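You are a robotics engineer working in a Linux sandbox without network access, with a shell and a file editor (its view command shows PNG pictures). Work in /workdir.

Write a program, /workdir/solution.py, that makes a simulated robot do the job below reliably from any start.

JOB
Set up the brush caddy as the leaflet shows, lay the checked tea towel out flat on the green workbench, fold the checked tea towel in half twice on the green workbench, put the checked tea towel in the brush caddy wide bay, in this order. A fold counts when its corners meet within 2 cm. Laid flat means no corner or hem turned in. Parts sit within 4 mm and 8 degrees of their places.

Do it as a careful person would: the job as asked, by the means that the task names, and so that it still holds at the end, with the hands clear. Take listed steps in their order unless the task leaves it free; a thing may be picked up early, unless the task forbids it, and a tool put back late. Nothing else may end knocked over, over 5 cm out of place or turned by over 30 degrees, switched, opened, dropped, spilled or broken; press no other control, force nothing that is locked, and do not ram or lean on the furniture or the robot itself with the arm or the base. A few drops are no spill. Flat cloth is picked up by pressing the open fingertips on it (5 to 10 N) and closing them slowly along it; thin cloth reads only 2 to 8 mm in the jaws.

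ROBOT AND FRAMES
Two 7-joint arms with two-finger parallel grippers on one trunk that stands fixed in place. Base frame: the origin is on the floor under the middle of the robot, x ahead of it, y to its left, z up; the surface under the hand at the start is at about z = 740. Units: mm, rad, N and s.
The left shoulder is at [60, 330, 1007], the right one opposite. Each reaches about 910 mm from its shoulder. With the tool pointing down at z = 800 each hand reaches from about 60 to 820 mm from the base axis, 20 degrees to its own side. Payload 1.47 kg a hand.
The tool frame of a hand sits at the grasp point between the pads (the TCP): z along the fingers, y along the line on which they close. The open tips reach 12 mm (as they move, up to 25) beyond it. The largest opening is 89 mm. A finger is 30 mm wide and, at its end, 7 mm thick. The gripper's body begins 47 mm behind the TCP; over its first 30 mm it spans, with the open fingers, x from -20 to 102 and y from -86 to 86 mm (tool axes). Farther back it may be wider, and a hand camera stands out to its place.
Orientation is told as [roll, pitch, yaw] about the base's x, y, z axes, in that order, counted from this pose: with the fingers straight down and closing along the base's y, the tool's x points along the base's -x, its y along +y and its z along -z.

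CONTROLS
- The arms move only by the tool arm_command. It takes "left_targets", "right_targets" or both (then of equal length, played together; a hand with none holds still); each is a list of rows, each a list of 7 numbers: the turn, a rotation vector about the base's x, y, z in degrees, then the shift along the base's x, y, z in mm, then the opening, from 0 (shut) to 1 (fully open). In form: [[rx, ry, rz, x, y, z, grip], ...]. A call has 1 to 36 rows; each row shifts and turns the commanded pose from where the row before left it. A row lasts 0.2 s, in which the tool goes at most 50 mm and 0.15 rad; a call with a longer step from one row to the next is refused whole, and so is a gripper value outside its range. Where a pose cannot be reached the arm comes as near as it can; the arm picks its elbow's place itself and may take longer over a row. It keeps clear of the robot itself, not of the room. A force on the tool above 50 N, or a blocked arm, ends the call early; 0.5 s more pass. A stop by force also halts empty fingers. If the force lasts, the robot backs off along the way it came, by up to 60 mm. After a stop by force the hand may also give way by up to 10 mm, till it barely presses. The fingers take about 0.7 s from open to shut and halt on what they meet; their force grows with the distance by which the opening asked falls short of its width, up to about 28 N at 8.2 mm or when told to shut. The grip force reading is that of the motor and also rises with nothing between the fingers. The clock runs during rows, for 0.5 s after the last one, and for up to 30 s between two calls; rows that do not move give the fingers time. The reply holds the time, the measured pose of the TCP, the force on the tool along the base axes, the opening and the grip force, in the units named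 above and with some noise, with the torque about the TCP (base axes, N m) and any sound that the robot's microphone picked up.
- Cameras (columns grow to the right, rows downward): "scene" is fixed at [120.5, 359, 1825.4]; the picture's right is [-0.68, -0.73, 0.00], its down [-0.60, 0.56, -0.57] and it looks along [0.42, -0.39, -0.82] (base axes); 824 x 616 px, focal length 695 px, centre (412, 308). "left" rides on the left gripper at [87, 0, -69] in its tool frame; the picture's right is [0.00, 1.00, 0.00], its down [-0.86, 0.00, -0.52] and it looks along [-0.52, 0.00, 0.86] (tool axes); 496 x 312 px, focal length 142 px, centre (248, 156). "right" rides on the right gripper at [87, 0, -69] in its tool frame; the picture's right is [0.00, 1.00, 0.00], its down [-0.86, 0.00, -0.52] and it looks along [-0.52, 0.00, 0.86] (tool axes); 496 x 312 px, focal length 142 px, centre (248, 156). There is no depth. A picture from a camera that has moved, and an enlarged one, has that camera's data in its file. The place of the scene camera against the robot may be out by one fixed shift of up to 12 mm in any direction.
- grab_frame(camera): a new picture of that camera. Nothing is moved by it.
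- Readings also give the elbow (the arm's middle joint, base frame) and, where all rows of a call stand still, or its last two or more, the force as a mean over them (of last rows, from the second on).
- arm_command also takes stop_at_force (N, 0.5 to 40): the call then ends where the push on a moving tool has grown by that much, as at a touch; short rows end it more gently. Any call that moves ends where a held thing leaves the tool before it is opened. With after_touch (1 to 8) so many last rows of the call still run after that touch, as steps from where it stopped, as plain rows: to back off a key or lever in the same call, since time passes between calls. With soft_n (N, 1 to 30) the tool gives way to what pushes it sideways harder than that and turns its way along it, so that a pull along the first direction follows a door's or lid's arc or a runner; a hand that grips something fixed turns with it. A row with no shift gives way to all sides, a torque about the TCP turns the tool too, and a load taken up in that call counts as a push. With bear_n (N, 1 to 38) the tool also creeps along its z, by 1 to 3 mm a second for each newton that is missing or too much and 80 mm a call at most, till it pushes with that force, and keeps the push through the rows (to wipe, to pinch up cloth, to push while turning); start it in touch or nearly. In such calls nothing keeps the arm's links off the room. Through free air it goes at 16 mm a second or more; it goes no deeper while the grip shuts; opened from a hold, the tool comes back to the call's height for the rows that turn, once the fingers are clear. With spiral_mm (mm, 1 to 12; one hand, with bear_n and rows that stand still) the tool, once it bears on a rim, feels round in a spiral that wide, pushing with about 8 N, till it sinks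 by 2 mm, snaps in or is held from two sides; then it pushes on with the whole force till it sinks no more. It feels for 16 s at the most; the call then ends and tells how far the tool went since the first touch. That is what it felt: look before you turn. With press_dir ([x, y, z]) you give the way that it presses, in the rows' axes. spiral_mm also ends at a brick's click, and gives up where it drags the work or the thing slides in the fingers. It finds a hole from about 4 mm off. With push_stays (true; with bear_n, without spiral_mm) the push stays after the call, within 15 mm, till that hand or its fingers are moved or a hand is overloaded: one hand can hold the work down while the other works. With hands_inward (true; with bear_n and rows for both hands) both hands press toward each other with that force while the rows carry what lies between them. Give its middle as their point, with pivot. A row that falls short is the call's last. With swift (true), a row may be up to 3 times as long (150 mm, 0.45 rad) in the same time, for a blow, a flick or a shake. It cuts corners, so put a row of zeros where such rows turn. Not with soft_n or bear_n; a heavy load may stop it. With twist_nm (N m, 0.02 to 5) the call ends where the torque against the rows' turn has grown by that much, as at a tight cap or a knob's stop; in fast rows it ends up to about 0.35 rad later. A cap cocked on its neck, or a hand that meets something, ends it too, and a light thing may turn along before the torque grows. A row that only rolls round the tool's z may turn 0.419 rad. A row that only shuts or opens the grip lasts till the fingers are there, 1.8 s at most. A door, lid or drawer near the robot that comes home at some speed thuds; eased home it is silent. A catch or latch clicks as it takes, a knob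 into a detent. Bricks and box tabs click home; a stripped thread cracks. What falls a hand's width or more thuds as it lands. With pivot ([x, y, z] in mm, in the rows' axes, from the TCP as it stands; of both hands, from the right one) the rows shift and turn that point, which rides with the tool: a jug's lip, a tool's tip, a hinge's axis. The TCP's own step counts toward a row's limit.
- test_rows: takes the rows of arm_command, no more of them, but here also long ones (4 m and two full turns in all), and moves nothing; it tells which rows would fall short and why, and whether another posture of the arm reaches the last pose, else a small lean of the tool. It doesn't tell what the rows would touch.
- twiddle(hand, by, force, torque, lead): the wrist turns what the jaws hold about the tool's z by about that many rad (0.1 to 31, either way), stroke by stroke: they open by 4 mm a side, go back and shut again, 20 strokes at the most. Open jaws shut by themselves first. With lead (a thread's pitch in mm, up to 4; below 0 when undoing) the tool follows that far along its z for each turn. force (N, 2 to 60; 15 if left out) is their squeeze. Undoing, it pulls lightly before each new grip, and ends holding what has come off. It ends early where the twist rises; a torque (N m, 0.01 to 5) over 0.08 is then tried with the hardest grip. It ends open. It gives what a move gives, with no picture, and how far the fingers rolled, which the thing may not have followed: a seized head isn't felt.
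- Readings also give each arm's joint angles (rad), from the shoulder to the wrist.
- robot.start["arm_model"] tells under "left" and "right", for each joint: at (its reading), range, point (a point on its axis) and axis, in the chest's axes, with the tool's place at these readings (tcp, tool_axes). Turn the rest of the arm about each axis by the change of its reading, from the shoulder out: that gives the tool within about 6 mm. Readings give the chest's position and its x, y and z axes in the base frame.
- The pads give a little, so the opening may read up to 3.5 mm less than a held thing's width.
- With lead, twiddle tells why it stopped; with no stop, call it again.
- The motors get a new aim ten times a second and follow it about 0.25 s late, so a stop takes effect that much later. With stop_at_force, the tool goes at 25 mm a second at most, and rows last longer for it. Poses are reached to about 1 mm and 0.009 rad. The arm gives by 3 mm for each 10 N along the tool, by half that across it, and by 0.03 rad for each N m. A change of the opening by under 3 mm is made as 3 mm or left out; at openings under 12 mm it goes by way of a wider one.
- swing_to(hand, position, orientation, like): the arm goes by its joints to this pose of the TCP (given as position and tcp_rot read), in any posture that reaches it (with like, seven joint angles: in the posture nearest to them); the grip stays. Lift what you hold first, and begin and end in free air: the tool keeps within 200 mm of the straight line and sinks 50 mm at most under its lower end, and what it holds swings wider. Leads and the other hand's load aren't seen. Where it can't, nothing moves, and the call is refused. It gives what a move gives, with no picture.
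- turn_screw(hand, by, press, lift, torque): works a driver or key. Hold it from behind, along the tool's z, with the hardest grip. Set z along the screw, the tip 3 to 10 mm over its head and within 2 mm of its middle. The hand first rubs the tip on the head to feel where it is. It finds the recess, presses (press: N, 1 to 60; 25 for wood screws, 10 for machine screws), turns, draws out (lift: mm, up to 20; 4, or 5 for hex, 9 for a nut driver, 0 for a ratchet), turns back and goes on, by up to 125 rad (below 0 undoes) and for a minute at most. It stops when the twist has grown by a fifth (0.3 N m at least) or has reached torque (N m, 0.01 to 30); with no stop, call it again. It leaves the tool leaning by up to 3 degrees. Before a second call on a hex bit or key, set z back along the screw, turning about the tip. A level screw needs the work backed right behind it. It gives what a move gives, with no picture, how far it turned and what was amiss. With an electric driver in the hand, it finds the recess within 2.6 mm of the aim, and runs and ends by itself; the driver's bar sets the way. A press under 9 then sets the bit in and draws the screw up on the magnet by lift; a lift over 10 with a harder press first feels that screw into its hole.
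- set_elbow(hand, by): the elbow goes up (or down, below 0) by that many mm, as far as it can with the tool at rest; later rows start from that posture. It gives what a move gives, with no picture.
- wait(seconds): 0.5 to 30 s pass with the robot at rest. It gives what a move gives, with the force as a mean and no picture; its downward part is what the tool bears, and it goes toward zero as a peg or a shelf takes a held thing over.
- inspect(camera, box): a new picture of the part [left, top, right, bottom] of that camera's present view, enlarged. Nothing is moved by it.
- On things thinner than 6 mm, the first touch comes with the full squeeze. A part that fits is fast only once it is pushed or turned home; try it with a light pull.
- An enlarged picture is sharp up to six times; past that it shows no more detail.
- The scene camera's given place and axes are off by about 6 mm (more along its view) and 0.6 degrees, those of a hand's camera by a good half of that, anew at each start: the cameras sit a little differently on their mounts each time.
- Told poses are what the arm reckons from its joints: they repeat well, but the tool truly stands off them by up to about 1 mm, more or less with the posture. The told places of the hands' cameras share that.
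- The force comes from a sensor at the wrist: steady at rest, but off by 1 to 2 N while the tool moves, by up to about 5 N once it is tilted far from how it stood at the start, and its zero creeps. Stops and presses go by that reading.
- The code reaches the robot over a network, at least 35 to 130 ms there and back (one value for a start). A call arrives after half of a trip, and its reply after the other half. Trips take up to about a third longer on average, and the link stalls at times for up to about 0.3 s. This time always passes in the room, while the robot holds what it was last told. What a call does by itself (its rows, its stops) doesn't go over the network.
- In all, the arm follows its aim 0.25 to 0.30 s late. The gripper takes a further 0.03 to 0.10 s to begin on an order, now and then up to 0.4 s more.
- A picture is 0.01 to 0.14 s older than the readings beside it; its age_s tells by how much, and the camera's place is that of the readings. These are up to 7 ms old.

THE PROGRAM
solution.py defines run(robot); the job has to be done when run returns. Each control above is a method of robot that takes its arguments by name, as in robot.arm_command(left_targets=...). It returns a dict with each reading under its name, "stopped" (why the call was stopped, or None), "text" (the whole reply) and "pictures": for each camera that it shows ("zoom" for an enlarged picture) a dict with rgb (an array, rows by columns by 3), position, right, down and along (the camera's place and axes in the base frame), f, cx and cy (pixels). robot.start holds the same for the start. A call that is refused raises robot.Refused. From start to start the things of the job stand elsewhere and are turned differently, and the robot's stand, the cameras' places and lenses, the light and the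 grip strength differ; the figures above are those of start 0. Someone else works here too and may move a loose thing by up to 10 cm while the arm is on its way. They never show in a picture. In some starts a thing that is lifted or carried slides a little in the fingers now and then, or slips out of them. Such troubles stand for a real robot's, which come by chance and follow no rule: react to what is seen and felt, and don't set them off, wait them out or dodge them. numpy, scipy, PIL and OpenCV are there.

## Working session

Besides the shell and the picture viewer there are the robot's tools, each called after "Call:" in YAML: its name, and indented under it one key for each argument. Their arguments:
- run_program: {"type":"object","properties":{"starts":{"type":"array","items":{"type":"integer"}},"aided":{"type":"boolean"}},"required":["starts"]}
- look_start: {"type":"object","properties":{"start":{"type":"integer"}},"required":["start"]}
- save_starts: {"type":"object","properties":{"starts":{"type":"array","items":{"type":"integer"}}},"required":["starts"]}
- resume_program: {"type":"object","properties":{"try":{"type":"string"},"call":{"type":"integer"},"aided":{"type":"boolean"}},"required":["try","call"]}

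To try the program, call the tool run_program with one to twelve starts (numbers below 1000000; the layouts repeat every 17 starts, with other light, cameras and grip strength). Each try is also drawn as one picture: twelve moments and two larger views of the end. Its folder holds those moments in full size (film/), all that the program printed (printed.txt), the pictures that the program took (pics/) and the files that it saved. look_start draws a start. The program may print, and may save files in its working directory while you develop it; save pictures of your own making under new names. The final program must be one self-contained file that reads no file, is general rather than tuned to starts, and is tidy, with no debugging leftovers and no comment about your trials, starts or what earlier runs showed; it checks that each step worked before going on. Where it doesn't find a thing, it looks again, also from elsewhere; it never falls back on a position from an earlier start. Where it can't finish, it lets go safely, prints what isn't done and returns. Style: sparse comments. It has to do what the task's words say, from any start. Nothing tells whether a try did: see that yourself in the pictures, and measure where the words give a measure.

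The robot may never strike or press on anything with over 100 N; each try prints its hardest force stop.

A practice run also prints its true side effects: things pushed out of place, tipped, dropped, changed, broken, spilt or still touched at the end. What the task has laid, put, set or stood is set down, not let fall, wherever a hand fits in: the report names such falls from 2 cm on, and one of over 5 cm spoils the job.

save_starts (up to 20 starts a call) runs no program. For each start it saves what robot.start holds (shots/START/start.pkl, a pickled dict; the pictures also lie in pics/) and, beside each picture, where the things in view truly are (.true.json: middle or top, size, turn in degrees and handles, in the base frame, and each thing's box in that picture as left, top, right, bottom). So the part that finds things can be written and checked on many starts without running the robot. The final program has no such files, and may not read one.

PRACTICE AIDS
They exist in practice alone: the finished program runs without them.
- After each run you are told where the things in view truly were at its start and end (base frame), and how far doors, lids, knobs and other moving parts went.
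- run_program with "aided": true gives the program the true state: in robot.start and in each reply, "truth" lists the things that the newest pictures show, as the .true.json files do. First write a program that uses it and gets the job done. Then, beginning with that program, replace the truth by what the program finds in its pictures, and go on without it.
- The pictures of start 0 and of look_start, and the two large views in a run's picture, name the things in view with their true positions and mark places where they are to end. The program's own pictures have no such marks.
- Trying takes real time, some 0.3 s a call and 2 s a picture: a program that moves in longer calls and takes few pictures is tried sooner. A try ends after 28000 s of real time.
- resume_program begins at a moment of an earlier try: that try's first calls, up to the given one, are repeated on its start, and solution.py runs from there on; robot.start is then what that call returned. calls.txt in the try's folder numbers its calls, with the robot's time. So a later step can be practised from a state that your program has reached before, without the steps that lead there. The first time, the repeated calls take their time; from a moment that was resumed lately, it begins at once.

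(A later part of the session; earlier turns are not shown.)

```bash
cd /workdir; for s in 0 1 4 7 8 13 14; do echo "== $s"; grep -E "^(MARK|TOWEL|SPAN|ENDS|FOUR|GAPS|IRON|TROUBLE|SITE)" runs/079_start$s/log.txt | cut -c1-150; done; cat src/20_motion.py | sed -n 150,237p
```

```text
== 0
SITE [285.0, -245.0] 676.69
TOWEL [[506, -242, 741], [490, -346, 741], [536, -459, 741], [561, -293, 748]] 0.2 801.0 [105.0, 122.0, 168.0, 75.0]
ENDS [507.0, -239.1] -0.41 [536.0, -458.6] 0.06
MARK draw
TOWEL [[392, -236, 741], [440, -348, 741], [391, -592, 743], [489, -368, 749]] 0.4 778.0 [122.0, 249.0, 245.0, 164.0]
ENDS [391.7, -236.3] 0.4 [390.7, -592.4] -0.09
MARK tri
SPAN 394.19
TOWEL [[303, -237, 741], [466, -417, 741], [281, -655, 743], [501, -472, 741]] 0.5 766.0 [243.0, 301.0, 286.0, 307.0]
MARK open
SPAN 262.04
TOWEL [[596, -243, 741], [387, -242, 748], [320, -546, 746], [599, -547, 741]] 0.81 767.0 [209.0, 311.0, 279.0, 304.0]
FOUR 0.81 [-0.4, 0.3, 0.3, -0.2] []
GAPS [34.2, 43.8, 2.1, 25.7] [True, np.False_, np.False_, np.False_]
MARK far
TOWEL [[616, -253, 741], [387, -251, 749], [333, -559, 745], [629, -570, 741]] 0.89 763.0 [229.0, 313.0, 296.0, 317.0]
FOUR 0.88 [0.3, 0.4, 0.3, 0.5] ['far']
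GAPS [36.8, 33.4, 1.2, 14.1] [np.False_, np.False_, np.False_, np.False_]
MARK near
TOWEL [[613, -256, 741], [318, -235, 747], [295, -549, 744], [591, -569, 742]] 1.0 747.0 [296.0, 315.0, 297.0, 314.0]
FOUR 1.0 [0.4, 0.3, 0.3, 0.4] ['far', 'near']
MARK fold1
SPAN 281.83
TOWEL [[304, -243, 742], [305, -248, 750], [305, -562, 747], [306, -562, 741]] 0.52 750.0 [9.0, 314.0, 6.0, 319.0]
MARK spin
TOWEL [[281, -480, 742], [286, -480, 750], [598, -473, 749], [598, -473, 742]] 0.5 750.0 [9.0, 312.0, 7.0, 317.0]
MARK fold2
TOWEL [[290, -462, 745], [303, -466, 753], [311, -484, 741], [293, -472, 743]] 0.28 761.0 [16.0, 23.0, 22.0, 11.0]
TOWEL [[290, -462, 745], [303, -466, 753], [311, -484, 741], [293, -472, 743]] 0.28 761.0 [16.0, 23.0, 22.0, 11.0]
MARK restore
TOWEL [[290, -462, 745], [303, -466, 753], [311, -484, 741], [293, -472, 743]] 0.28 761.0 [16.0, 23.0, 22.0, 11.0]
MARK stow
TOWEL [[283, -62, 754], [296, -66, 760], [296, -78, 749], [283, -67, 749]] 0.25 782.0 [15.0, 16.0, 17.0, 7.0]
== 1
SITE [285.0, -245.0] 681.1
TOWEL [[366, -346, 741], [330, -458, 742], [370, -567, 741], [374, -387, 781]] 0.18 815.0 [118.0, 116.0, 184.0, 58.0]
ENDS [363.3, -346.5] -0.41 [371.0, -566.6] 0.0
MARK draw
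TOWEL [[361, -219, 741], [331, -448, 742], [391, -585, 741], [344, -364, 748]] 0.4 777.0 [231.0, 150.0, 226.0, 146.0]
ENDS [362.1, -218.3] 0.29 [392.7, -585.4] 0.05
MARK tri
SPAN 406.63
TOWEL [[295, -246, 749], [473, -431, 749], [285, -662, 749], [328, -425, 741]] 0.43 766.0 [257.0, 298.0, 241.0, 182.0]
MARK open
SPAN 229.68
TROUBLE the hands did not get to their places
TOWEL [[451, -244, 757], [483, -525, 741], [316, -526, 741], [389, -249, 754]] 0.41 767.0 [283.0, 167.0, 287.0, 62.0]
ENDS [449.3, -236.7] -0.29 [317.3, -526.5] 0.3
MARK draw
TOWEL [[400, -249, 750], [514, -515, 741], [374, -618, 741], [335, -330, 744]] 0.44 767.0 [290.0, 174.0, 291.0, 104.0]
ENDS [400.0, -243.0] 0.16 [375.1, -620.0] 0.15
MARK tri
SPAN 408.1
TOWEL [[303, -258, 759], [486, -450, 748], [300, -666, 753], [471, -466, 741]] 0.46 760.0 [265.0, 285.0, 263.0, 268.0]
MARK open
SPAN 243.84
TROUBLE the hands did not get to their places
TOWEL [[472, -262, 766], [469, -525, 754], [423, -561, 742], [446, -270, 741]] 0.28 775.0 [263.0, 60.0, 292.0, 37.0]
ENDS [390.0, -272.0] -0.14 [495.7, -553.2] 0.21
MARK draw
TOWEL [[467, -282, 767], [439, -530, 754], [415, -550, 745], [442, -265, 741]] 0.28 768.0 [250.0, 33.0, 286.0, 40.0]
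ENDS [380.6, -251.4] -0.28 [467.1, -555.7] -0.02
MARK tri
SPAN 286.33
TROUBLE the hands did not get to their places
== 4
SITE [285.0, -245.0] 735.84
TOWEL [[520, -322, 741], [489, -436, 741], [532, -534, 741], [507, -369, 771]] 0.16 814.0 [118.0, 107.0, 170.0, 57.0]
ENDS [522.7, -319.6] 0.27 [532.4, -533.4] -0.18
MARK draw
TOWEL [[380, -248, 741], [428, -370, 741], [497, -444, 741], [438, -271, 743]] 0.18 801.0 [131.0, 101.0, 183.0, 62.0]
ENDS [379.3, -246.8] 0.14 [496.9, -443.6] -0.17
MARK draw
TOWEL [[396, -242, 741], [415, -375, 742], [393, -595, 741], [391, -337, 765]] 0.25 794.0 [134.0, 221.0, 259.0, 98.0]
ENDS [396.3, -241.4] 0.26 [396.0, -593.8] -0.7
MARK tri
SPAN 382.99
TOWEL [[309, -239, 741], [442, -405, 754], [305, -646, 741], [388, -406, 741]] 0.34 774.0 [213.0, 278.0, 254.0, 185.0]
MARK open
SPAN 186.09
TOWEL [[597, -260, 741], [603, -468, 743], [297, -500, 741], [331, -381, 742]] 0.68 770.0 [208.0, 308.0, 124.0, 292.0]
FOUR 0.69 [-0.1, 0.1, 0.4, 0.1] []
GAPS [14.0, 33.2, 32.5, 34.1] [np.False_, np.False_, np.False_, np.False_]
MARK far
TOWEL [[584, -208, 753], [614, -473, 745], [303, -496, 742], [360, -386, 742]] 0.7 765.0 [267.0, 312.0, 124.0, 286.0]
FOUR 0.71 [-0.0, -0.4, 0.3, 0.3] ['far']
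GAPS [3.5, 62.7, 36.6, 25.6] [np.False_, True, np.False_, np.False_]
MARK brush
TOWEL [[586, -212, 755], [614, -473, 745], [303, -496, 742], [347, -371, 742]] 0.71 765.0 [263.0, 312.0, 133.0, 287.0]
FOUR 0.72 [-0.1, -0.3, 0.3, 0.4] ['far', 'brush']
GAPS [2.1, 53.1, 33.0, 23.5] [np.False_, np.False_, np.False_, np.False_]
MARK near
TOWEL [[549, -175, 762], [560, -444, 745], [248, -439, 744], [297, -312, 743]] 0.77 774.0 [270.0, 312.0, 136.0, 287.0]
FOUR 0.78 [-1.0, -0.2, 0.4, 0.4] ['far', 'brush', 'near']
GAPS [0.2, 34.6, 33.7, 17.6] [False, np.False_, np.False_, np.False_]
MARK turn
TOWEL [[569, -545, 756], [313, -536, 744], [352, -228, 744], [470, -295, 742]] 0.73 768.0 [256.0, 310.0, 136.0, 269.0]
FOUR 0.73 [-0.2, 0.2, 0.3, -1.0] ['far', 'brush', 'near', 'turn']
GAPS [46.7, 23.9, 4.4, 2.5] [np.False_, np.False_, np.False_, False]
MARK far
TOWEL [[602, -561, 744], [342, -515, 746], [409, -209, 744], [527, -284, 742]] 0.76 759.0 [264.0, 313.0, 140.0, 287.0]
FOUR 0.76 [-0.3, 0.4, 0.3, -1.0] ['far', 'brush', 'near', 'turn', 'far']
GAPS [39.7, 23.4, 9.1, 0.4] [np.False_, np.False_, np.False_, False]
MARK near
TOWEL [[544, -520, 769], [267, -506, 746], [317, -196, 742], [441, -266, 742]] 0.78 775.0 [278.0, 314.0, 142.0, 275.0]
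FOUR 0.79 [-0.3, 0.3, 0.3, -1.0] ['far', 'brush', 'near', 'turn', 'far', 'near']
GAPS [53.7, 22.0, 9.3, 7.2] [np.False_, np.False_, np.False_, True]
MARK turn
== 7
SITE [285.0, -245.0] 722.15
TOWEL [[467, -254, 741], [408, -361, 741], [435, -459, 741], [380, -380, 752]] 0.16 811.0 [122.0, 102.0, 97.0, 154.0]
ENDS [464.7, -255.2] -0.7 [435.1, -459.3] -0.3
MARK draw
TOWEL [[401, -238, 741], [408, -361, 743], [389, -568, 741], [358, -476, 741]] 0.24 773.0 [123.0, 208.0, 97.0, 242.0]
ENDS [400.3, -239.5] -0.7 [388.3, -568.1] 0.23
MARK tri
SPAN 388.81
TOWEL [[293, -245, 747], [481, -427, 752], [308, -644, 756], [397, -419, 741]] 0.38 764.0 [262.0, 278.0, 242.0, 203.0]
MARK open
SPAN 240.3
TOWEL [[579, -243, 741], [603, -524, 741], [296, -503, 742], [412, -252, 749]] 0.67 772.0 [282.0, 308.0, 277.0, 167.0]
FOUR 0.67 [-1.0, -1.0, -0.1, 0.0] []
GAPS [61.3, 63.0, 0.1, 37.0] [True, True, np.False_, np.False_]
MARK far
TOWEL [[581, -252, 741], [620, -532, 742], [307, -517, 741], [416, -253, 749]] 0.74 765.0 [283.0, 313.0, 286.0, 165.0]
FOUR 0.73 [-1.0, -1.0, 0.4, 0.1] ['far']
GAPS [56.6, 54.1, 1.5, 41.9] [True, True, np.False_, np.False_]
MARK brush
TOWEL [[720, -261, 741], [652, -516, 741], [353, -462, 741], [480, -227, 749]] 0.69 770.0 [264.0, 304.0, 267.0, 243.0]
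FOUR 0.68 [-0.4, -1.0, -0.4, -0.1] ['far', 'brush']
GAPS [27.2, 43.4, 0.5, 26.8] [True, True, False, np.False_]
MARK iron
IRON left 459.36 -239.01 49.44
IRON right 354.86 -452.26 42.0
TOWEL [[525, -188, 746], [532, -478, 744], [292, -497, 741], [293, -224, 749]] 0.78 776.0 [290.0, 241.0, 273.0, 235.0]
FOUR 0.79 [-1.0, -1.0, 0.5, 0.3] ['far', 'brush', 'iron']
GAPS [11.4, 50.0, 30.7, 14.9] [True, True, np.False_, np.False_]
MARK far
TROUBLE the towel is out of reach
TOWEL [[525, -188, 746], [532, -478, 744], [292, -497, 741], [293, -224, 749]] 0.78 776.0 [290.0, 241.0, 273.0, 235.0]
FOUR 0.79 [-1.0, -1.0, 0.5, 0.3] ['far', 'brush', 'iron', 'failed']
GAPS [13.1, 50.5, 30.8, 16.5] [True, True, np.False_, np.False_]
MARK turn
TOWEL [[310, -266, 747], [591, -341, 743], [536, -577, 741], [275, -461, 749]] 0.73 769.0 [291.0, 242.0, 286.0, 198.0]
FOUR 0.73 [0.3, 0.1, -1.0, 0.5] ['far', 'brush', 'iron', 'failed', 'turn']
GAPS [14.8, 6.8, 40.1, 5.3] [np.False_, np.False_, True, np.False_]
MARK far
TOWEL [[337, -251, 748], [626, -294, 745], [561, -603, 742], [297, -494, 749]] 0.9 763.0 [292.0, 316.0, 286.0, 246.0]
FOUR 0.89 [0.4, 0.1, -1.0, 0.4] ['far', 'brush', 'iron', 'failed', 'turn', 'far']
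GAPS [13.0, 28.5, 41.9, 3.5] [np.False_, np.False_, True, np.False_]
MARK iron
IRON left 329.0 -271.06 42.0
IRON right 291.01 -500.74 50.7
TOWEL [[292, -240, 746], [519, -263, 744], [502, -575, 741], [298, -523, 749]] 0.77 764.0 [228.0, 312.0, 211.0, 283.0]
FOUR 0.77 [0.3, 0.3, -1.0, 0.5] ['far', 'brush', 'iron', 'failed', 'turn', 'far', 'iron']
GAPS [11.3, 23.9, 59.9, 4.9] [np.False_, np.False_, True, np.False_]
MARK far
== 8
SITE [285.0, -245.0] 697.23
TOWEL [[432, -319, 741], [421, -436, 741], [453, -550, 741], [480, -382, 742]] 0.2 792.0 [118.0, 118.0, 170.0, 79.0]
ENDS [433.4, -316.6] -0.46 [453.4, -550.6] 0.12
MARK draw
TOWEL [[384, -240, 741], [394, -401, 741], [389, -603, 743], [464, -365, 751]] 0.34 774.0 [161.0, 202.0, 250.0, 149.0]
ENDS [382.8, -238.9] 0.02 [390.9, -601.9] -0.7
MARK tri
SPAN 409.22
TOWEL [[294, -241, 753], [474, -440, 741], [303, -665, 752], [469, -483, 741]] 0.44 766.0 [269.0, 283.0, 247.0, 299.0]
MARK open
SPAN 228.16
TOWEL [[586, -244, 741], [575, -513, 741], [280, -511, 744], [344, -403, 742]] 0.72 761.0 [269.0, 295.0, 126.0, 290.0]
FOUR 0.73 [-1.0, -0.3, 0.4, 0.3] []
GAPS [0.5, 53.4, 41.8, 36.3] [False, True, np.False_, np.False_]
MARK far
TOWEL [[629, -278, 741], [604, -539, 741], [316, -539, 743], [375, -430, 742]] 0.72 759.0 [262.0, 288.0, 124.0, 296.0]
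FOUR 0.72 [-1.0, -0.3, 0.4, 0.2] ['far']
GAPS [2.3, 47.6, 40.6, 42.3] [False, np.False_, np.False_, np.False_]
MARK near
TOWEL [[618, -299, 752], [606, -533, 741], [296, -530, 741], [318, -376, 742]] 0.8 763.0 [235.0, 310.0, 156.0, 310.0]
FOUR 0.8 [-1.0, -1.0, 0.4, 0.3] ['far', 'near']
GAPS [4.5, 25.3, 20.1, 33.0] [False, True, np.False_, np.False_]
MARK brush
TOWEL [[582, -299, 745], [576, -514, 741], [265, -507, 741], [271, -318, 744]] 0.79 763.0 [215.0, 311.0, 189.0, 312.0]
FOUR 0.81 [0.1, -1.0, 0.4, 0.3] ['far', 'near', 'brush']
GAPS [7.2, 12.3, 11.5, 12.1] [np.False_, True, np.False_, np.False_]
MARK iron
IRON left 265.0 -289.11 42.0
IRON right 264.97 -488.0 42.0
TOWEL [[531, -287, 742], [529, -507, 741], [282, -506, 741], [293, -321, 742]] 0.65 781.0 [220.0, 247.0, 185.0, 240.0]
FOUR 0.66 [0.1, 0.1, 0.3, 0.3] ['far', 'near', 'brush', 'iron']
GAPS [14.9, 19.4, 14.7, 16.9] [np.False_, np.False_, np.False_, np.False_]
MARK far
TOWEL [[556, -225, 749], [601, -502, 741], [289, -501, 741], [333, -336, 742]] 0.74 766.0 [281.0, 312.0, 171.0, 249.0]
FOUR 0.74 [-0.1, -0.1, 0.4, 0.4] ['far', 'near', 'brush', 'iron', 'far']
GAPS [17.0, 57.5, 17.0, 9.3] [np.False_, np.False_, np.False_, np.False_]
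MARK near
TOWEL [[541, -260, 776], [578, -518, 741], [265, -531, 745], [280, -332, 743]] 0.79 779.0 [263.0, 313.0, 200.0, 273.0]
FOUR 0.79 [-1.0, 0.3, 0.4, 0.4] ['far', 'near', 'brush', 'iron', 'far', 'near']
GAPS [8.3, 29.5, 4.1, 5.3] [True, np.False_, np.False_, np.False_]
MARK turn
TOWEL [[338, -260, 774], [560, -262, 741], [548, -568, 743], [350, -541, 743]] 0.78 774.0 [224.0, 306.0, 200.0, 283.0]
FOUR 0.79 [0.4, -0.5, 0.3, 0.4] ['far', 'near', 'brush', 'iron', 'far', 'near', 'turn']
GAPS [12.8, 4.2, 14.3, 6.4] [np.False_, False, np.False_, np.False_]
MARK far
== 13
SITE [325.0, -245.0] 731.5
TOWEL [[559, -327, 741], [524, -436, 741], [550, -545, 741], [552, -392, 774]] 0.18 804.0 [114.0, 112.0, 157.0, 73.0]
ENDS [558.2, -325.9] 0.2 [548.4, -545.3] 0.14
MARK draw
TOWEL [[436, -245, 741], [464, -367, 741], [501, -461, 741], [526, -308, 741]] 0.22 796.0 [125.0, 101.0, 155.0, 110.0]
ENDS [435.3, -244.5] 0.35 [498.9, -460.6] 0.04
MARK draw
TOWEL [[437, -244, 741], [443, -366, 741], [431, -592, 744], [529, -363, 742]] 0.33 773.0 [122.0, 226.0, 249.0, 150.0]
ENDS [436.1, -243.0] 0.39 [431.3, -591.9] -0.7
MARK tri
SPAN 379.42
TOWEL [[344, -237, 741], [491, -412, 741], [327, -643, 749], [532, -477, 741]] 0.46 768.0 [229.0, 283.0, 264.0, 305.0]
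MARK open
SPAN 257.56
TOWEL [[633, -243, 741], [441, -226, 741], [360, -527, 747], [648, -540, 741]] 0.76 768.0 [193.0, 312.0, 288.0, 297.0]
FOUR 0.78 [-1.0, 0.3, 0.3, -0.2] []
GAPS [57.9, 38.7, 1.2, 25.5] [True, np.False_, np.False_, np.False_]
MARK far
TOWEL [[657, -269, 741], [452, -234, 741], [374, -538, 747], [667, -576, 741]] 0.84 762.0 [208.0, 314.0, 296.0, 307.0]
FOUR 0.85 [-0.0, 0.4, 0.2, 0.4] ['far']
GAPS [57.9, 32.3, 1.3, 9.6] [np.False_, np.False_, np.False_, np.False_]
MARK near
TOWEL [[660, -268, 750], [372, -213, 741], [324, -526, 745], [616, -570, 741]] 0.99 750.0 [293.0, 317.0, 295.0, 305.0]
FOUR 1.0 [-0.1, 0.4, 0.3, 0.4] ['far', 'near']
MARK fold1
SPAN 268.52
TOWEL [[331, -241, 741], [359, -228, 743], [344, -544, 748], [346, -552, 741]] 0.52 754.0 [31.0, 316.0, 11.0, 311.0]
MARK spin
TOWEL [[330, -476, 741], [321, -457, 741], [634, -467, 748], [643, -467, 741]] 0.5 756.0 [21.0, 313.0, 11.0, 313.0]
MARK fold2
TOWEL [[337, -470, 744], [338, -450, 745], [350, -474, 741], [333, -471, 741]] 0.27 760.0 [20.0, 27.0, 17.0, 5.0]
TOWEL [[337, -470, 744], [338, -450, 745], [350, -474, 741], [333, -471, 741]] 0.27 760.0 [20.0, 27.0, 17.0, 5.0]
MARK restore
TOWEL [[337, -470, 744], [338, -450, 745], [350, -474, 741], [333, -471, 741]] 0.27 760.0 [20.0, 27.0, 17.0, 5.0]
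MARK stow
TOWEL [[336, -243, 752], [344, -225, 754], [353, -251, 749], [334, -247, 750]] 0.23 783.0 [20.0, 28.0, 19.0, 5.0]
== 14
SITE [325.0, -245.0] 738.52
TOWEL [[564, -395, 741], [547, -505, 741], [591, -603, 741], [582, -440, 764]] 0.19 805.0 [111.0, 107.0, 165.0, 54.0]
ENDS [564.7, -392.6] 0.07 [588.7, -602.5] -0.12
MARK draw
TOWEL [[435, -248, 741], [469, -386, 741], [497, -520, 742], [578, -362, 743]] 0.31 788.0 [142.0, 137.0, 178.0, 183.0]
ENDS [434.3, -248.3] 0.4 [496.7, -519.8] 0.35
MARK draw
TOWEL [[435, -240, 741], [458, -388, 741], [430, -637, 741], [494, -426, 758]] 0.51 778.0 [150.0, 251.0, 221.0, 196.0]
ENDS [434.2, -241.3] 0.39 [430.1, -637.2] 0.17
MARK tri
SPAN 393.67
TOWEL [[343, -234, 741], [499, -421, 741], [334, -655, 745], [537, -455, 741]] 0.52 764.0 [244.0, 286.0, 285.0, 294.0]
MARK open
SPAN 249.13
TOWEL [[636, -244, 741], [363, -244, 741], [358, -555, 741], [630, -531, 741]] 0.88 768.0 [273.0, 311.0, 273.0, 287.0]
FOUR 0.89 [-0.4, 0.4, 0.1, -0.5] []
GAPS [9.7, 12.6, 2.9, 8.4] [True, np.False_, np.False_, True]
MARK far
TOWEL [[677, -250, 741], [385, -247, 741], [379, -555, 741], [673, -540, 741]] 0.91 757.0 [292.0, 308.0, 294.0, 290.0]
FOUR 0.92 [0.0, 0.3, 0.2, 0.3] ['far']
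GAPS [8.9, 10.1, 1.7, 14.0] [np.False_, np.False_, np.False_, np.False_]
MARK near
TOWEL [[652, -240, 741], [355, -237, 741], [357, -555, 741], [655, -541, 741]] 0.96 758.0 [297.0, 318.0, 298.0, 301.0]
FOUR 0.97 [0.3, 0.5, 0.3, 0.4] ['far', 'near']
MARK fold1
SPAN 267.33
TOWEL [[344, -233, 741], [343, -236, 742], [344, -553, 745], [344, -548, 744]] 0.52 751.0 [3.0, 317.0, 5.0, 315.0]
MARK spin
TOWEL [[320, -476, 741], [324, -477, 742], [638, -473, 746], [635, -473, 745]] 0.5 749.0 [4.0, 314.0, 3.0, 315.0]
MARK fold2
TOWEL [[333, -466, 744], [345, -470, 747], [355, -481, 743], [336, -470, 741]] 0.28 763.0 [13.0, 15.0, 22.0, 6.0]
TOWEL [[333, -466, 744], [345, -470, 747], [355, -481, 743], [336, -470, 741]] 0.28 763.0 [13.0, 15.0, 22.0, 6.0]
MARK restore
TOWEL [[333, -539, 744], [345, -543, 747], [356, -554, 743], [336, -543, 741]] 0.27 763.0 [13.0, 16.0, 23.0, 6.0]
MARK stow
TOWEL [[346, -230, 753], [358, -229, 755], [368, -244, 751], [348, -235, 749]] 0.24 785.0 [12.0, 18.0, 22.0, 7.0]
    def is_at(self, p, R):
        return norm(self.p - p) < 5 and norm(rotvec(R @ self.R.T)) < 0.06

    def swing(self, p, R, swivel=0.0):
        """Goes through free air into the elbow-up posture for a pose."""
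        like = self.chain.solve(p, R, swivel)
        like = self.chain.solve(p, R) if like is None else like
        if like is None:
            return False
        try:
            self.rig.reply = self.rig.robot.swing_to(
                hand=self.side, position=[float(x) for x in p], like=[float(x) for x in like],
                orientation=[float(x) for x in Rotation.from_matrix(R @ TOOL_DOWN).as_euler("xyz")])
        except self.rig.robot.Refused as e:
            log("swing refused", e)  # DEV
            return False
        log_reply(self.rig.reply, {self: []}, {"swing": self.q.tolist()})  # DEV
        return True

    def shift(self, by, speed=45.0, **options):
        n = max(1, int(np.ceil(norm(by) / speed)))
        return self.play([self.row(np.asarray(by, float) / n)] * n, **options)

    def grip_rows(self, opening, steps=1):
        rows = []
        for self.grip in np.linspace(min(self.grip, self.opening) if opening < self.grip else self.opening,
                                     opening, steps + 1)[1:]:
            rows.append(self.row())
        return rows

    def set_grip(self, opening, steps=1):
        return self.play(self.grip_rows(opening, steps) + [self.row()])

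    def picture(self, box=None):
        return self.rig.picture(self.side, box)


class Rig:
    """The robot with its latest readings."""

    def __init__(self, robot):
        self.robot, self.reply = robot, robot.start
        self.left, self.right = Hand(self, "left"), Hand(self, "right")
        self.hands = {"left": self.left, "right": self.right}

    def play(self, rows, **options):
        """Plays the rows of one or both hands; returns why they were cut short, if they were."""
        n = max(len(r) for r in rows.values())
        rows = {hand: r + [hand.row()] * (n - len(r)) for hand, r in rows.items()}
        for i in range(0, n, 36):
            self.reply = self.robot.arm_command(**{f"{h.side}_targets": r[i:i + 36] for h, r in rows.items()}, **options)
            log_reply(self.reply, rows, options)  # DEV
            if self.reply["stopped"]:
                return self.reply["stopped"]
        return None

    def together(self, *stops, speed=40.0):
        """Takes both hands through stops, each a pair (left, right) of (fingertip place, orientation)."""
        hands = self.left, self.right
        rows, poses, now = {h: [] for h in hands}, [(h.p, h.R) for h in hands], [(h.tip, h.R) for h in hands]
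        for stop in stops:
            pieces = int(np.ceil(max(norm(b[0] - a[0]) for a, b in zip(now, stop)) / (3 * speed) + 1e-6))
            for s in np.arange(1, pieces + 1) / pieces:
                goals = [h.tip_pose(a[0] + s * (b[0] - a[0]), cv2.Rodrigues(s * rotvec(b[1] @ a[1].T))[0] @ a[1])
                         for h, a, b in zip(hands, now, stop)]
                log("DUET", [(h.reaches(*g), int(np.degrees(norm(split_pose(g[1])[0])))) for h, g in zip(hands, goals)], (lambda a, b: np.linalg.norm(a[:, None] - b, axis=-1).min())(*[p + gripper(0) @ R.T for p, R in goals]))  # DEV
                steps = [(b[0] - a[0], np.degrees(rotvec(b[1] @ a[1].T))) for a, b in zip(poses, goals)]
                n = int(np.ceil(max(max(norm(shift) / speed, norm(spin) / 7.5, 0.5) for shift, spin in steps)))
                for hand, (shift, spin) in zip(hands, steps):
                    rows[hand] += [hand.row(shift / n, spin / n)] * n
                poses = goals
            now = stop
        if self.play(rows) or any(norm(h.p - pose[0]) > 15 for h, pose in zip(hands, poses)):
            raise Failed("the hands did not get to their places")

    def wait(self, seconds=0.5):
        self.reply = self.robot.wait(seconds=seconds)

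    def picture(self, camera, box=None):
        if box is None:
            reply = self.robot.grab_frame(camera=camera)
        else:
            reply = self.robot.inspect(camera=camera, box=[int(b) for b in box])
        data = reply["pictures"][camera if box is None else "zoom"]
        note_truth(reply, data, camera, self)  # DEV
        return View(data, self.hands[camera].lens if camera in self.hands else None)
```

```bash
cd /workdir; grep -n -B22 -m1 "TROUBLE" runs/079_start1/log.txt | cut -c1-260; echo; grep -n -B6 -m1 "TROUBLE" runs/079_start2/log.txt | cut -c1-300; cat seq.py tmp/spies.py
```

```text
433-MARK open
434-DUET [(True, 0), (True, 0)] 59.56
435-DUET [(True, 0), (True, 0)] 55.92
436-DUET [(True, 9), (True, 0)] 90.13
437-   . 547.1 rt759 l 9 [392.6, -260.0, 1086.8] y90 l9 j3 0.3 F [-0.9, 0.5, -0.5] g 2.4 24.7  
438-   . 547.1 rt759 r 9 [395.0, -481.1, 1088.5] y90 l0 j3 0.2 F [-0.3, -0.2, -0.5] g 2.4 20.9  
439-   . 549.0 rt764 l 2 [389.3, -255.6, 1086.5] y90 l24 j3 0.4 F [-1.2, 0.8, -0.7] g 2.4 24.7  
440-   . 549.0 rt764 r 2 [395.0, -481.2, 1088.4] y90 l0 j3 0.2 F [-0.1, -0.4, -0.6] g 2.4 20.5  
441-   . 550.9 rt768 r 7 [394.7, -502.8, 1088.2] y90 l0 j3 0.2 F [0.0, 1.3, -0.8] g 2.4 21.2 {'stop_at_force': 3} stopped in row 2 (right hand): the force on the tool changed by as much as was asked; the commanded pose now lies on the row's line, as far along 
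442-   . 551.7 rt770 r 1 [394.7, -494.4, 1088.2] y90 l0 j3 0.2 F [-0.2, 0.1, -0.7] g 2.4 21.3  
443-SPAN 229.68
444-   . 555.0 rt781 l 9 [388.8, -256.2, 1087.1] y90 l24 j3 0.4 F [-1.3, 0.8, -0.9] g 2.4 24.7 {'swift': True} 
445-   . 555.0 rt781 r 9 [394.8, -494.6, 1088.7] y90 l0 j3 0.2 F [0.0, -0.1, -0.7] g 2.4 20.9 {'swift': True} 
446-SPY hung 74 [[394, -251, 1057], [403, -516, 1053], [407, -527, 788], [397, -254, 829]] 0.12 [265, 386, 228, 265, 345, 276] 2.4 2.4
447-DUET [(True, 11), (True, 9)] 105.77
448-DUET [(True, 19), (True, 20)] 96.98
449-DUET [(True, 25), (True, 25)] 89.79
450-DUET [(True, 25), (True, 25)] 89.79
451-DUET [(True, 25), (True, 25)] 89.79
452-DUET [(True, 25), (True, 25)] 89.79
453-   . 559.8 rt800 l 17 [191.9, -263.3, 983.2] y90 l25 j3 -0.7 F [-0.4, -0.1, -1.1] g 2.4 25.4  left hand out of reach, approached as far as the arm can: row 12 (row 12: the arm would meet the other arm; short by 15.0 mm and 0.0 rad)
454-   . 559.8 rt800 r 17 [191.9, -492.9, 968.0] y90 l25 j3 0.0 F [0.0, 0.0, -0.7] g 2.4 20.6  left hand out of reach, approached as far as the arm can: row 12 (row 12: the arm would meet the other arm; short by 15.0 mm and 0.0 rad)
455:TROUBLE the hands did not get to their places

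441-DUET [(True, 25), (True, 25)] 120.49
442-DUET [(True, 25), (True, 25)] 120.49
443-DUET [(True, 25), (True, 25)] 120.49
444-DUET [(True, 25), (True, 25)] 120.49
445-   . 517.2 rt735 l 17 [188.3, -262.7, 968.0] y90 l25 j3 0.6 F [0.2, -1.0, -0.2] g 2.4 17.9  left hand out of reach, approached as far as the arm can: row 13 (row 13: the arm would meet the other arm; short by 29.0 mm and 0.0 rad)
446-   . 517.2 rt735 r 17 [188.3, -523.8, 939.0] y90 l25 j3 -0.1 F [0.4, 0.4, 0.2] g 2.7 19.3  left hand out of reach, approached as far as the arm can: row 13 (row 13: the arm would meet the other arm; short by 29.0 mm and 0.0 rad)
447:TROUBLE the hands did not get to their places
import sys,glob,cv2,numpy as np
"""seq.py run 'start:from-to ...' size"""
rows=[]; S=int(sys.argv[3]) if len(sys.argv)>3 else 330
for spec in sys.argv[2].split():
    s,r=spec.split(':'); a,b=map(int,r.split('-')); ims=[]
    for k in range(a,b+1):
        im=cv2.imread(f'runs/{sys.argv[1]}_start{s}/top{k:02d}.png')
        if im is None: continue
        im=im[-450:,:450]; c=np.zeros((450,450,3),np.uint8); c[-im.shape[0]:,:im.shape[1]]=im; ims.append(cv2.resize(c,(S,S),interpolation=cv2.INTER_AREA))
    if not ims: continue
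    cv2.putText(ims[0],s+':'+str(a),(2,16),0,.6,(255,255,255),2); rows.append(ims)
N=max(map(len,rows))
cv2.imwrite('tmp/m.png',np.vstack([np.hstack(r+[r[0]*0]*(N-len(r))) for r in rows]))
import sys,glob,cv2,numpy as np,re
"""spies.py run 'starts' first count [W] [cols]: spy pictures"""
run=sys.argv[1]; a,n=int(sys.argv[3]),int(sys.argv[4]); W=int(sys.argv[5]) if len(sys.argv)>5 else 400; rows=[]
for s in sys.argv[2].split():
    d=f'runs/{run}_start{s}'; fs=[f for f in sorted(glob.glob(d+'/pics/*.png'),key=lambda f:int(f.split('/')[-1].split('_')[0])) if '/000_' not in f]; ims=[]
    for l in [l.split() for l in open(d+'/log.txt') if l.startswith('SPY')][a:a+n]:
        im=cv2.imread(fs[int(l[2])-1]); im=cv2.resize(im,(W,W*3//4),interpolation=cv2.INTER_AREA); cv2.putText(im,s+' '+l[1],(2,18),0,.6,(0,255,255),2); ims.append(im)
    rows.append(ims+[np.zeros((W*3//4,W,3),np.uint8)]*(n-len(ims)))
if len(sys.argv)>6:
    c=int(sys.argv[6]); f=sum(rows,[]); f+=[f[0]*0]*(-len(f)%c); rows=[f[i:i+c] for i in range(0,len(f),c)]
cv2.imwrite('tmp/m.png',np.vstack([np.hstack(r) for r in rows]))
```

```bash
cd /workdir; python3 seq.py 079 "0:1-6 4:2-7 7:1-6 8:1-6 13:2-7 14:2-7" 300
```

```text
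(no output)
```

View /workdir/tmp/m.png

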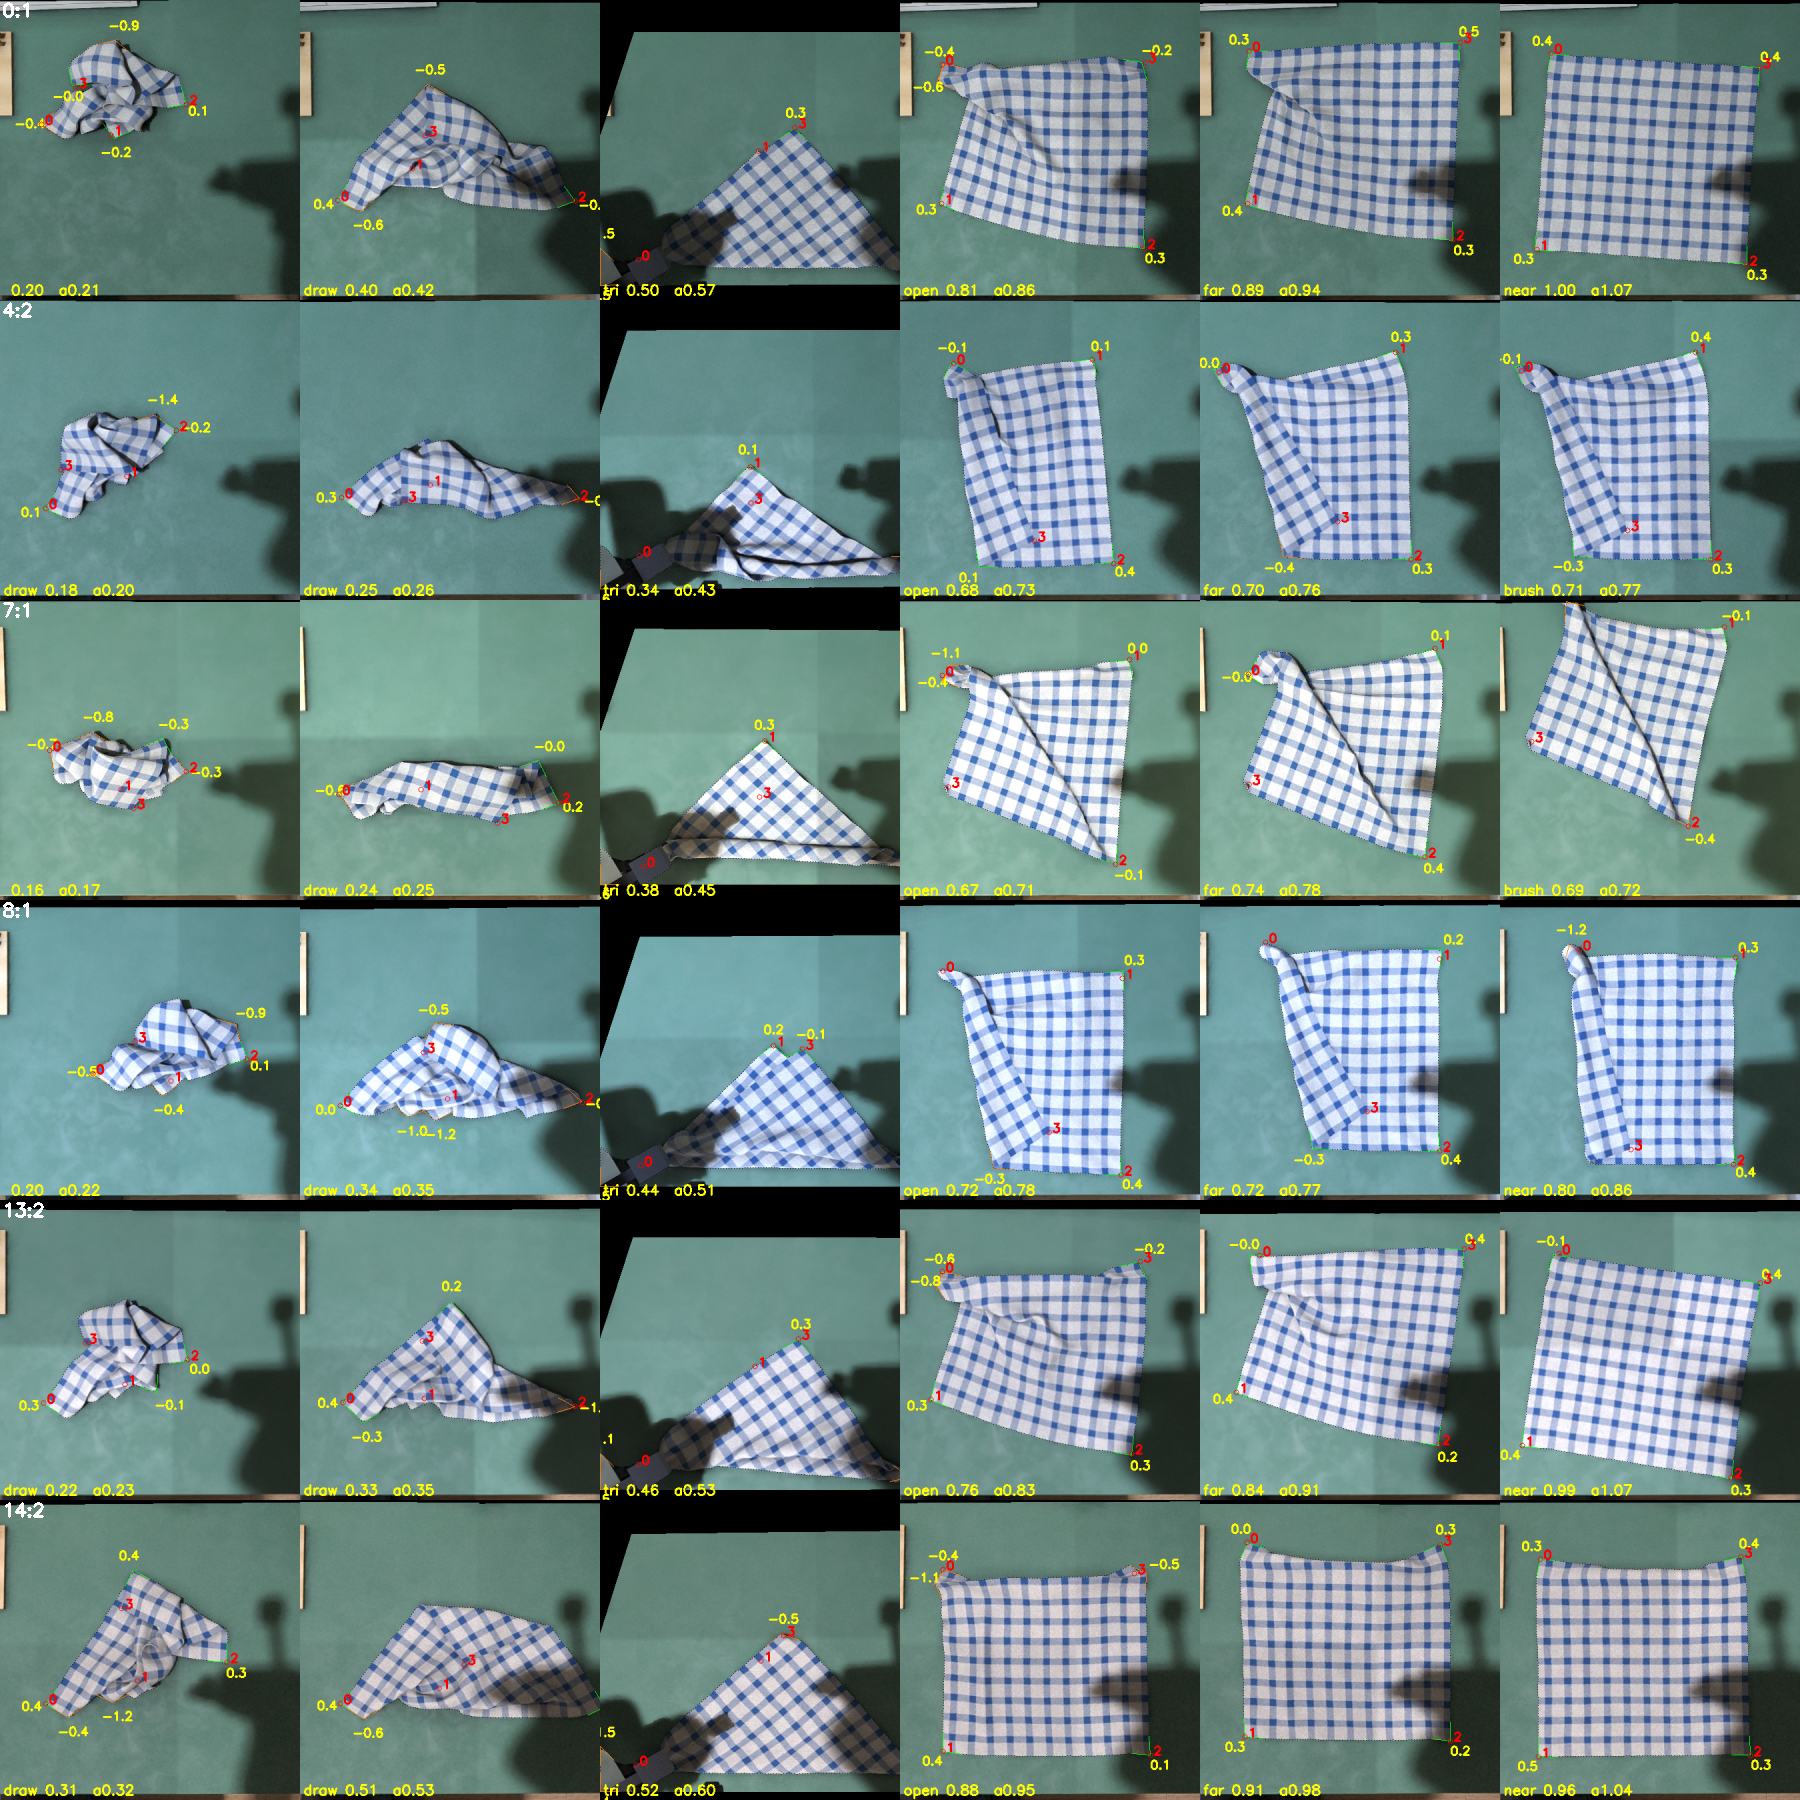

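```bash
cd /workdir; for s in 0 13 14; do echo == $s; sed -n '/MARK spin/,/MARK restore/p' runs/079_start$s/log.txt | grep -E "^(PINCH|SPY|TOWEL)" | cut -c1-200; done; for d in runs/07[0-7]_*; do if grep -q quarters $d/log.txt; then echo == $d; grep -B12 -A14 quarters $d/log.txt | grep -E "^(PINCH|SPY|TOWEL)"| cut -c1-200; fi; done; python3 seq.py 079 "1:1-4 2:1-4 3:1-4 6:1-5 10:1-5 15:1-5" 300
```

```text
== 0
TOWEL [[281, -480, 742], [286, -480, 750], [598, -473, 749], [598, -473, 742]] 0.5 750.0 [9.0, 312.0, 7.0, 317.0]
PINCH right [440.0, -446.7, 746.1] 93.12 9.97 7.7 18.3
PINCH right [442.1, -447.6, 745.3] 92.85 10.09 4.1 28.2
PINCH left [437.5, -364.3, 750.2] 93.19 30.89 2.9 28.0
SPY quarters 99 [[400, -463, 758], [398, -467, 776], [440, -486, 780], [412, -468, 758]] 0.08 [19, 51, 13, 46, 23, 40] 2.9 3.6
SPY drawn 100 [[210, -462, 654], [208, -467, 673], [244, -485, 671], [229, -467, 652]] 0.07 [20, 44, 20, 40, 30, 30] 2.9 3.6
SPY drawn 101 [[291, -459, 745], [304, -463, 753], [311, -483, 741], [294, -470, 742]] 0.25 [16, 31, 12, 24, 16, 21] 2.9 4.1
TOWEL [[290, -462, 745], [303, -466, 753], [311, -484, 741], [293, -472, 743]] 0.28 761.0 [16.0, 23.0, 22.0, 11.0]
TOWEL [[290, -462, 745], [303, -466, 753], [311, -484, 741], [293, -472, 743]] 0.28 761.0 [16.0, 23.0, 22.0, 11.0]
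== 13
TOWEL [[330, -476, 741], [321, -457, 741], [634, -467, 748], [643, -467, 741]] 0.5 756.0 [21.0, 313.0, 11.0, 313.0]
PINCH right [480.4, -443.7, 746.3] 93.5 9.51 7.2 23.5
PINCH left [474.8, -358.7, 750.0] 93.57 30.6 2.8 27.7
SPY quarters 103 [[447, -457, 760], [451, -434, 765], [479, -466, 773], [474, -462, 755]] 0.08 [24, 36, 28, 43, 38, 19] 2.8 3.6
SPY drawn 104 [[255, -455, 657], [258, -434, 663], [282, -465, 666], [270, -463, 650]] 0.07 [22, 30, 18, 39, 34, 20] 2.8 3.6
SPY drawn 105 [[335, -465, 744], [338, -445, 745], [348, -470, 741], [331, -465, 741]] 0.24 [20, 14, 5, 27, 22, 18] 2.8 4.4
TOWEL [[337, -470, 744], [338, -450, 745], [350, -474, 741], [333, -471, 741]] 0.27 760.0 [20.0, 27.0, 17.0, 5.0]
TOWEL [[337, -470, 744], [338, -450, 745], [350, -474, 741], [333, -471, 741]] 0.27 760.0 [20.0, 27.0, 17.0, 5.0]
== 14
TOWEL [[320, -476, 741], [324, -477, 742], [638, -473, 746], [635, -473, 745]] 0.5 749.0 [4.0, 314.0, 3.0, 315.0]
PINCH right [480.3, -445.3, 746.3] 93.19 9.92 9.9 27.5
PINCH right [479.4, -445.3, 746.2] 93.49 9.91 3.6 18.5
PINCH left [475.5, -361.1, 749.7] 93.04 30.48 3.6 20.5
SPY quarters 102 [[460, -457, 755], [458, -464, 772], [463, -476, 773], [469, -457, 758]] 0.06 [18, 26, 9, 13, 19, 25] 3.6 3.6
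SPY drawn 103 [[277, -453, 649], [276, -461, 668], [283, -472, 664], [290, -453, 652]] 0.06 [21, 25, 13, 14, 23, 24] 3.6 3.6
SPY drawn 104 [[330, -460, 744], [342, -465, 747], [351, -476, 743], [333, -465, 741]] 0.24 [13, 26, 7, 15, 11, 21] 3.9 3.9
TOWEL [[333, -466, 744], [345, -470, 747], [355, -481, 743], [336, -470, 741]] 0.28 763.0 [13.0, 15.0, 22.0, 6.0]
TOWEL [[333, -466, 744], [345, -470, 747], [355, -481, 743], [336, -470, 741]] 0.28 763.0 [13.0, 15.0, 22.0, 6.0]
== runs/076_start8
PINCH left [436.3, -355.9, 749.8] 90.76 30.72 6.8 6.4
SPY quarters 28 [[416, -474, 766], [400, -465, 766], [400, -474, 771], [412, -462, 802]] 0.06 [18, 17, 38, 10, 38, 35] 4.0 4.0
SPY drawn 29 [[234, -469, 662], [216, -460, 661], [218, -469, 668], [227, -458, 697]] 0.07 [20, 17, 37, 12, 38, 32] 4.0 4.0
== runs/077_start14
PINCH left [476.5, -362.7, 750.6] 93.56 30.37 8.4 4.5
SPY quarters 138 [[447, -465, 756], [458, -474, 800], [469, -470, 762], [449, -463, 761]] 0.07 [46, 23, 6, 40, 42, 21] 3.3 3.6
SPY drawn 139 [[253, -463, 655], [266, -474, 698], [285, -466, 655], [255, -459, 656]] 0.08 [46, 32, 5, 48, 46, 31] 3.3 3.6
```

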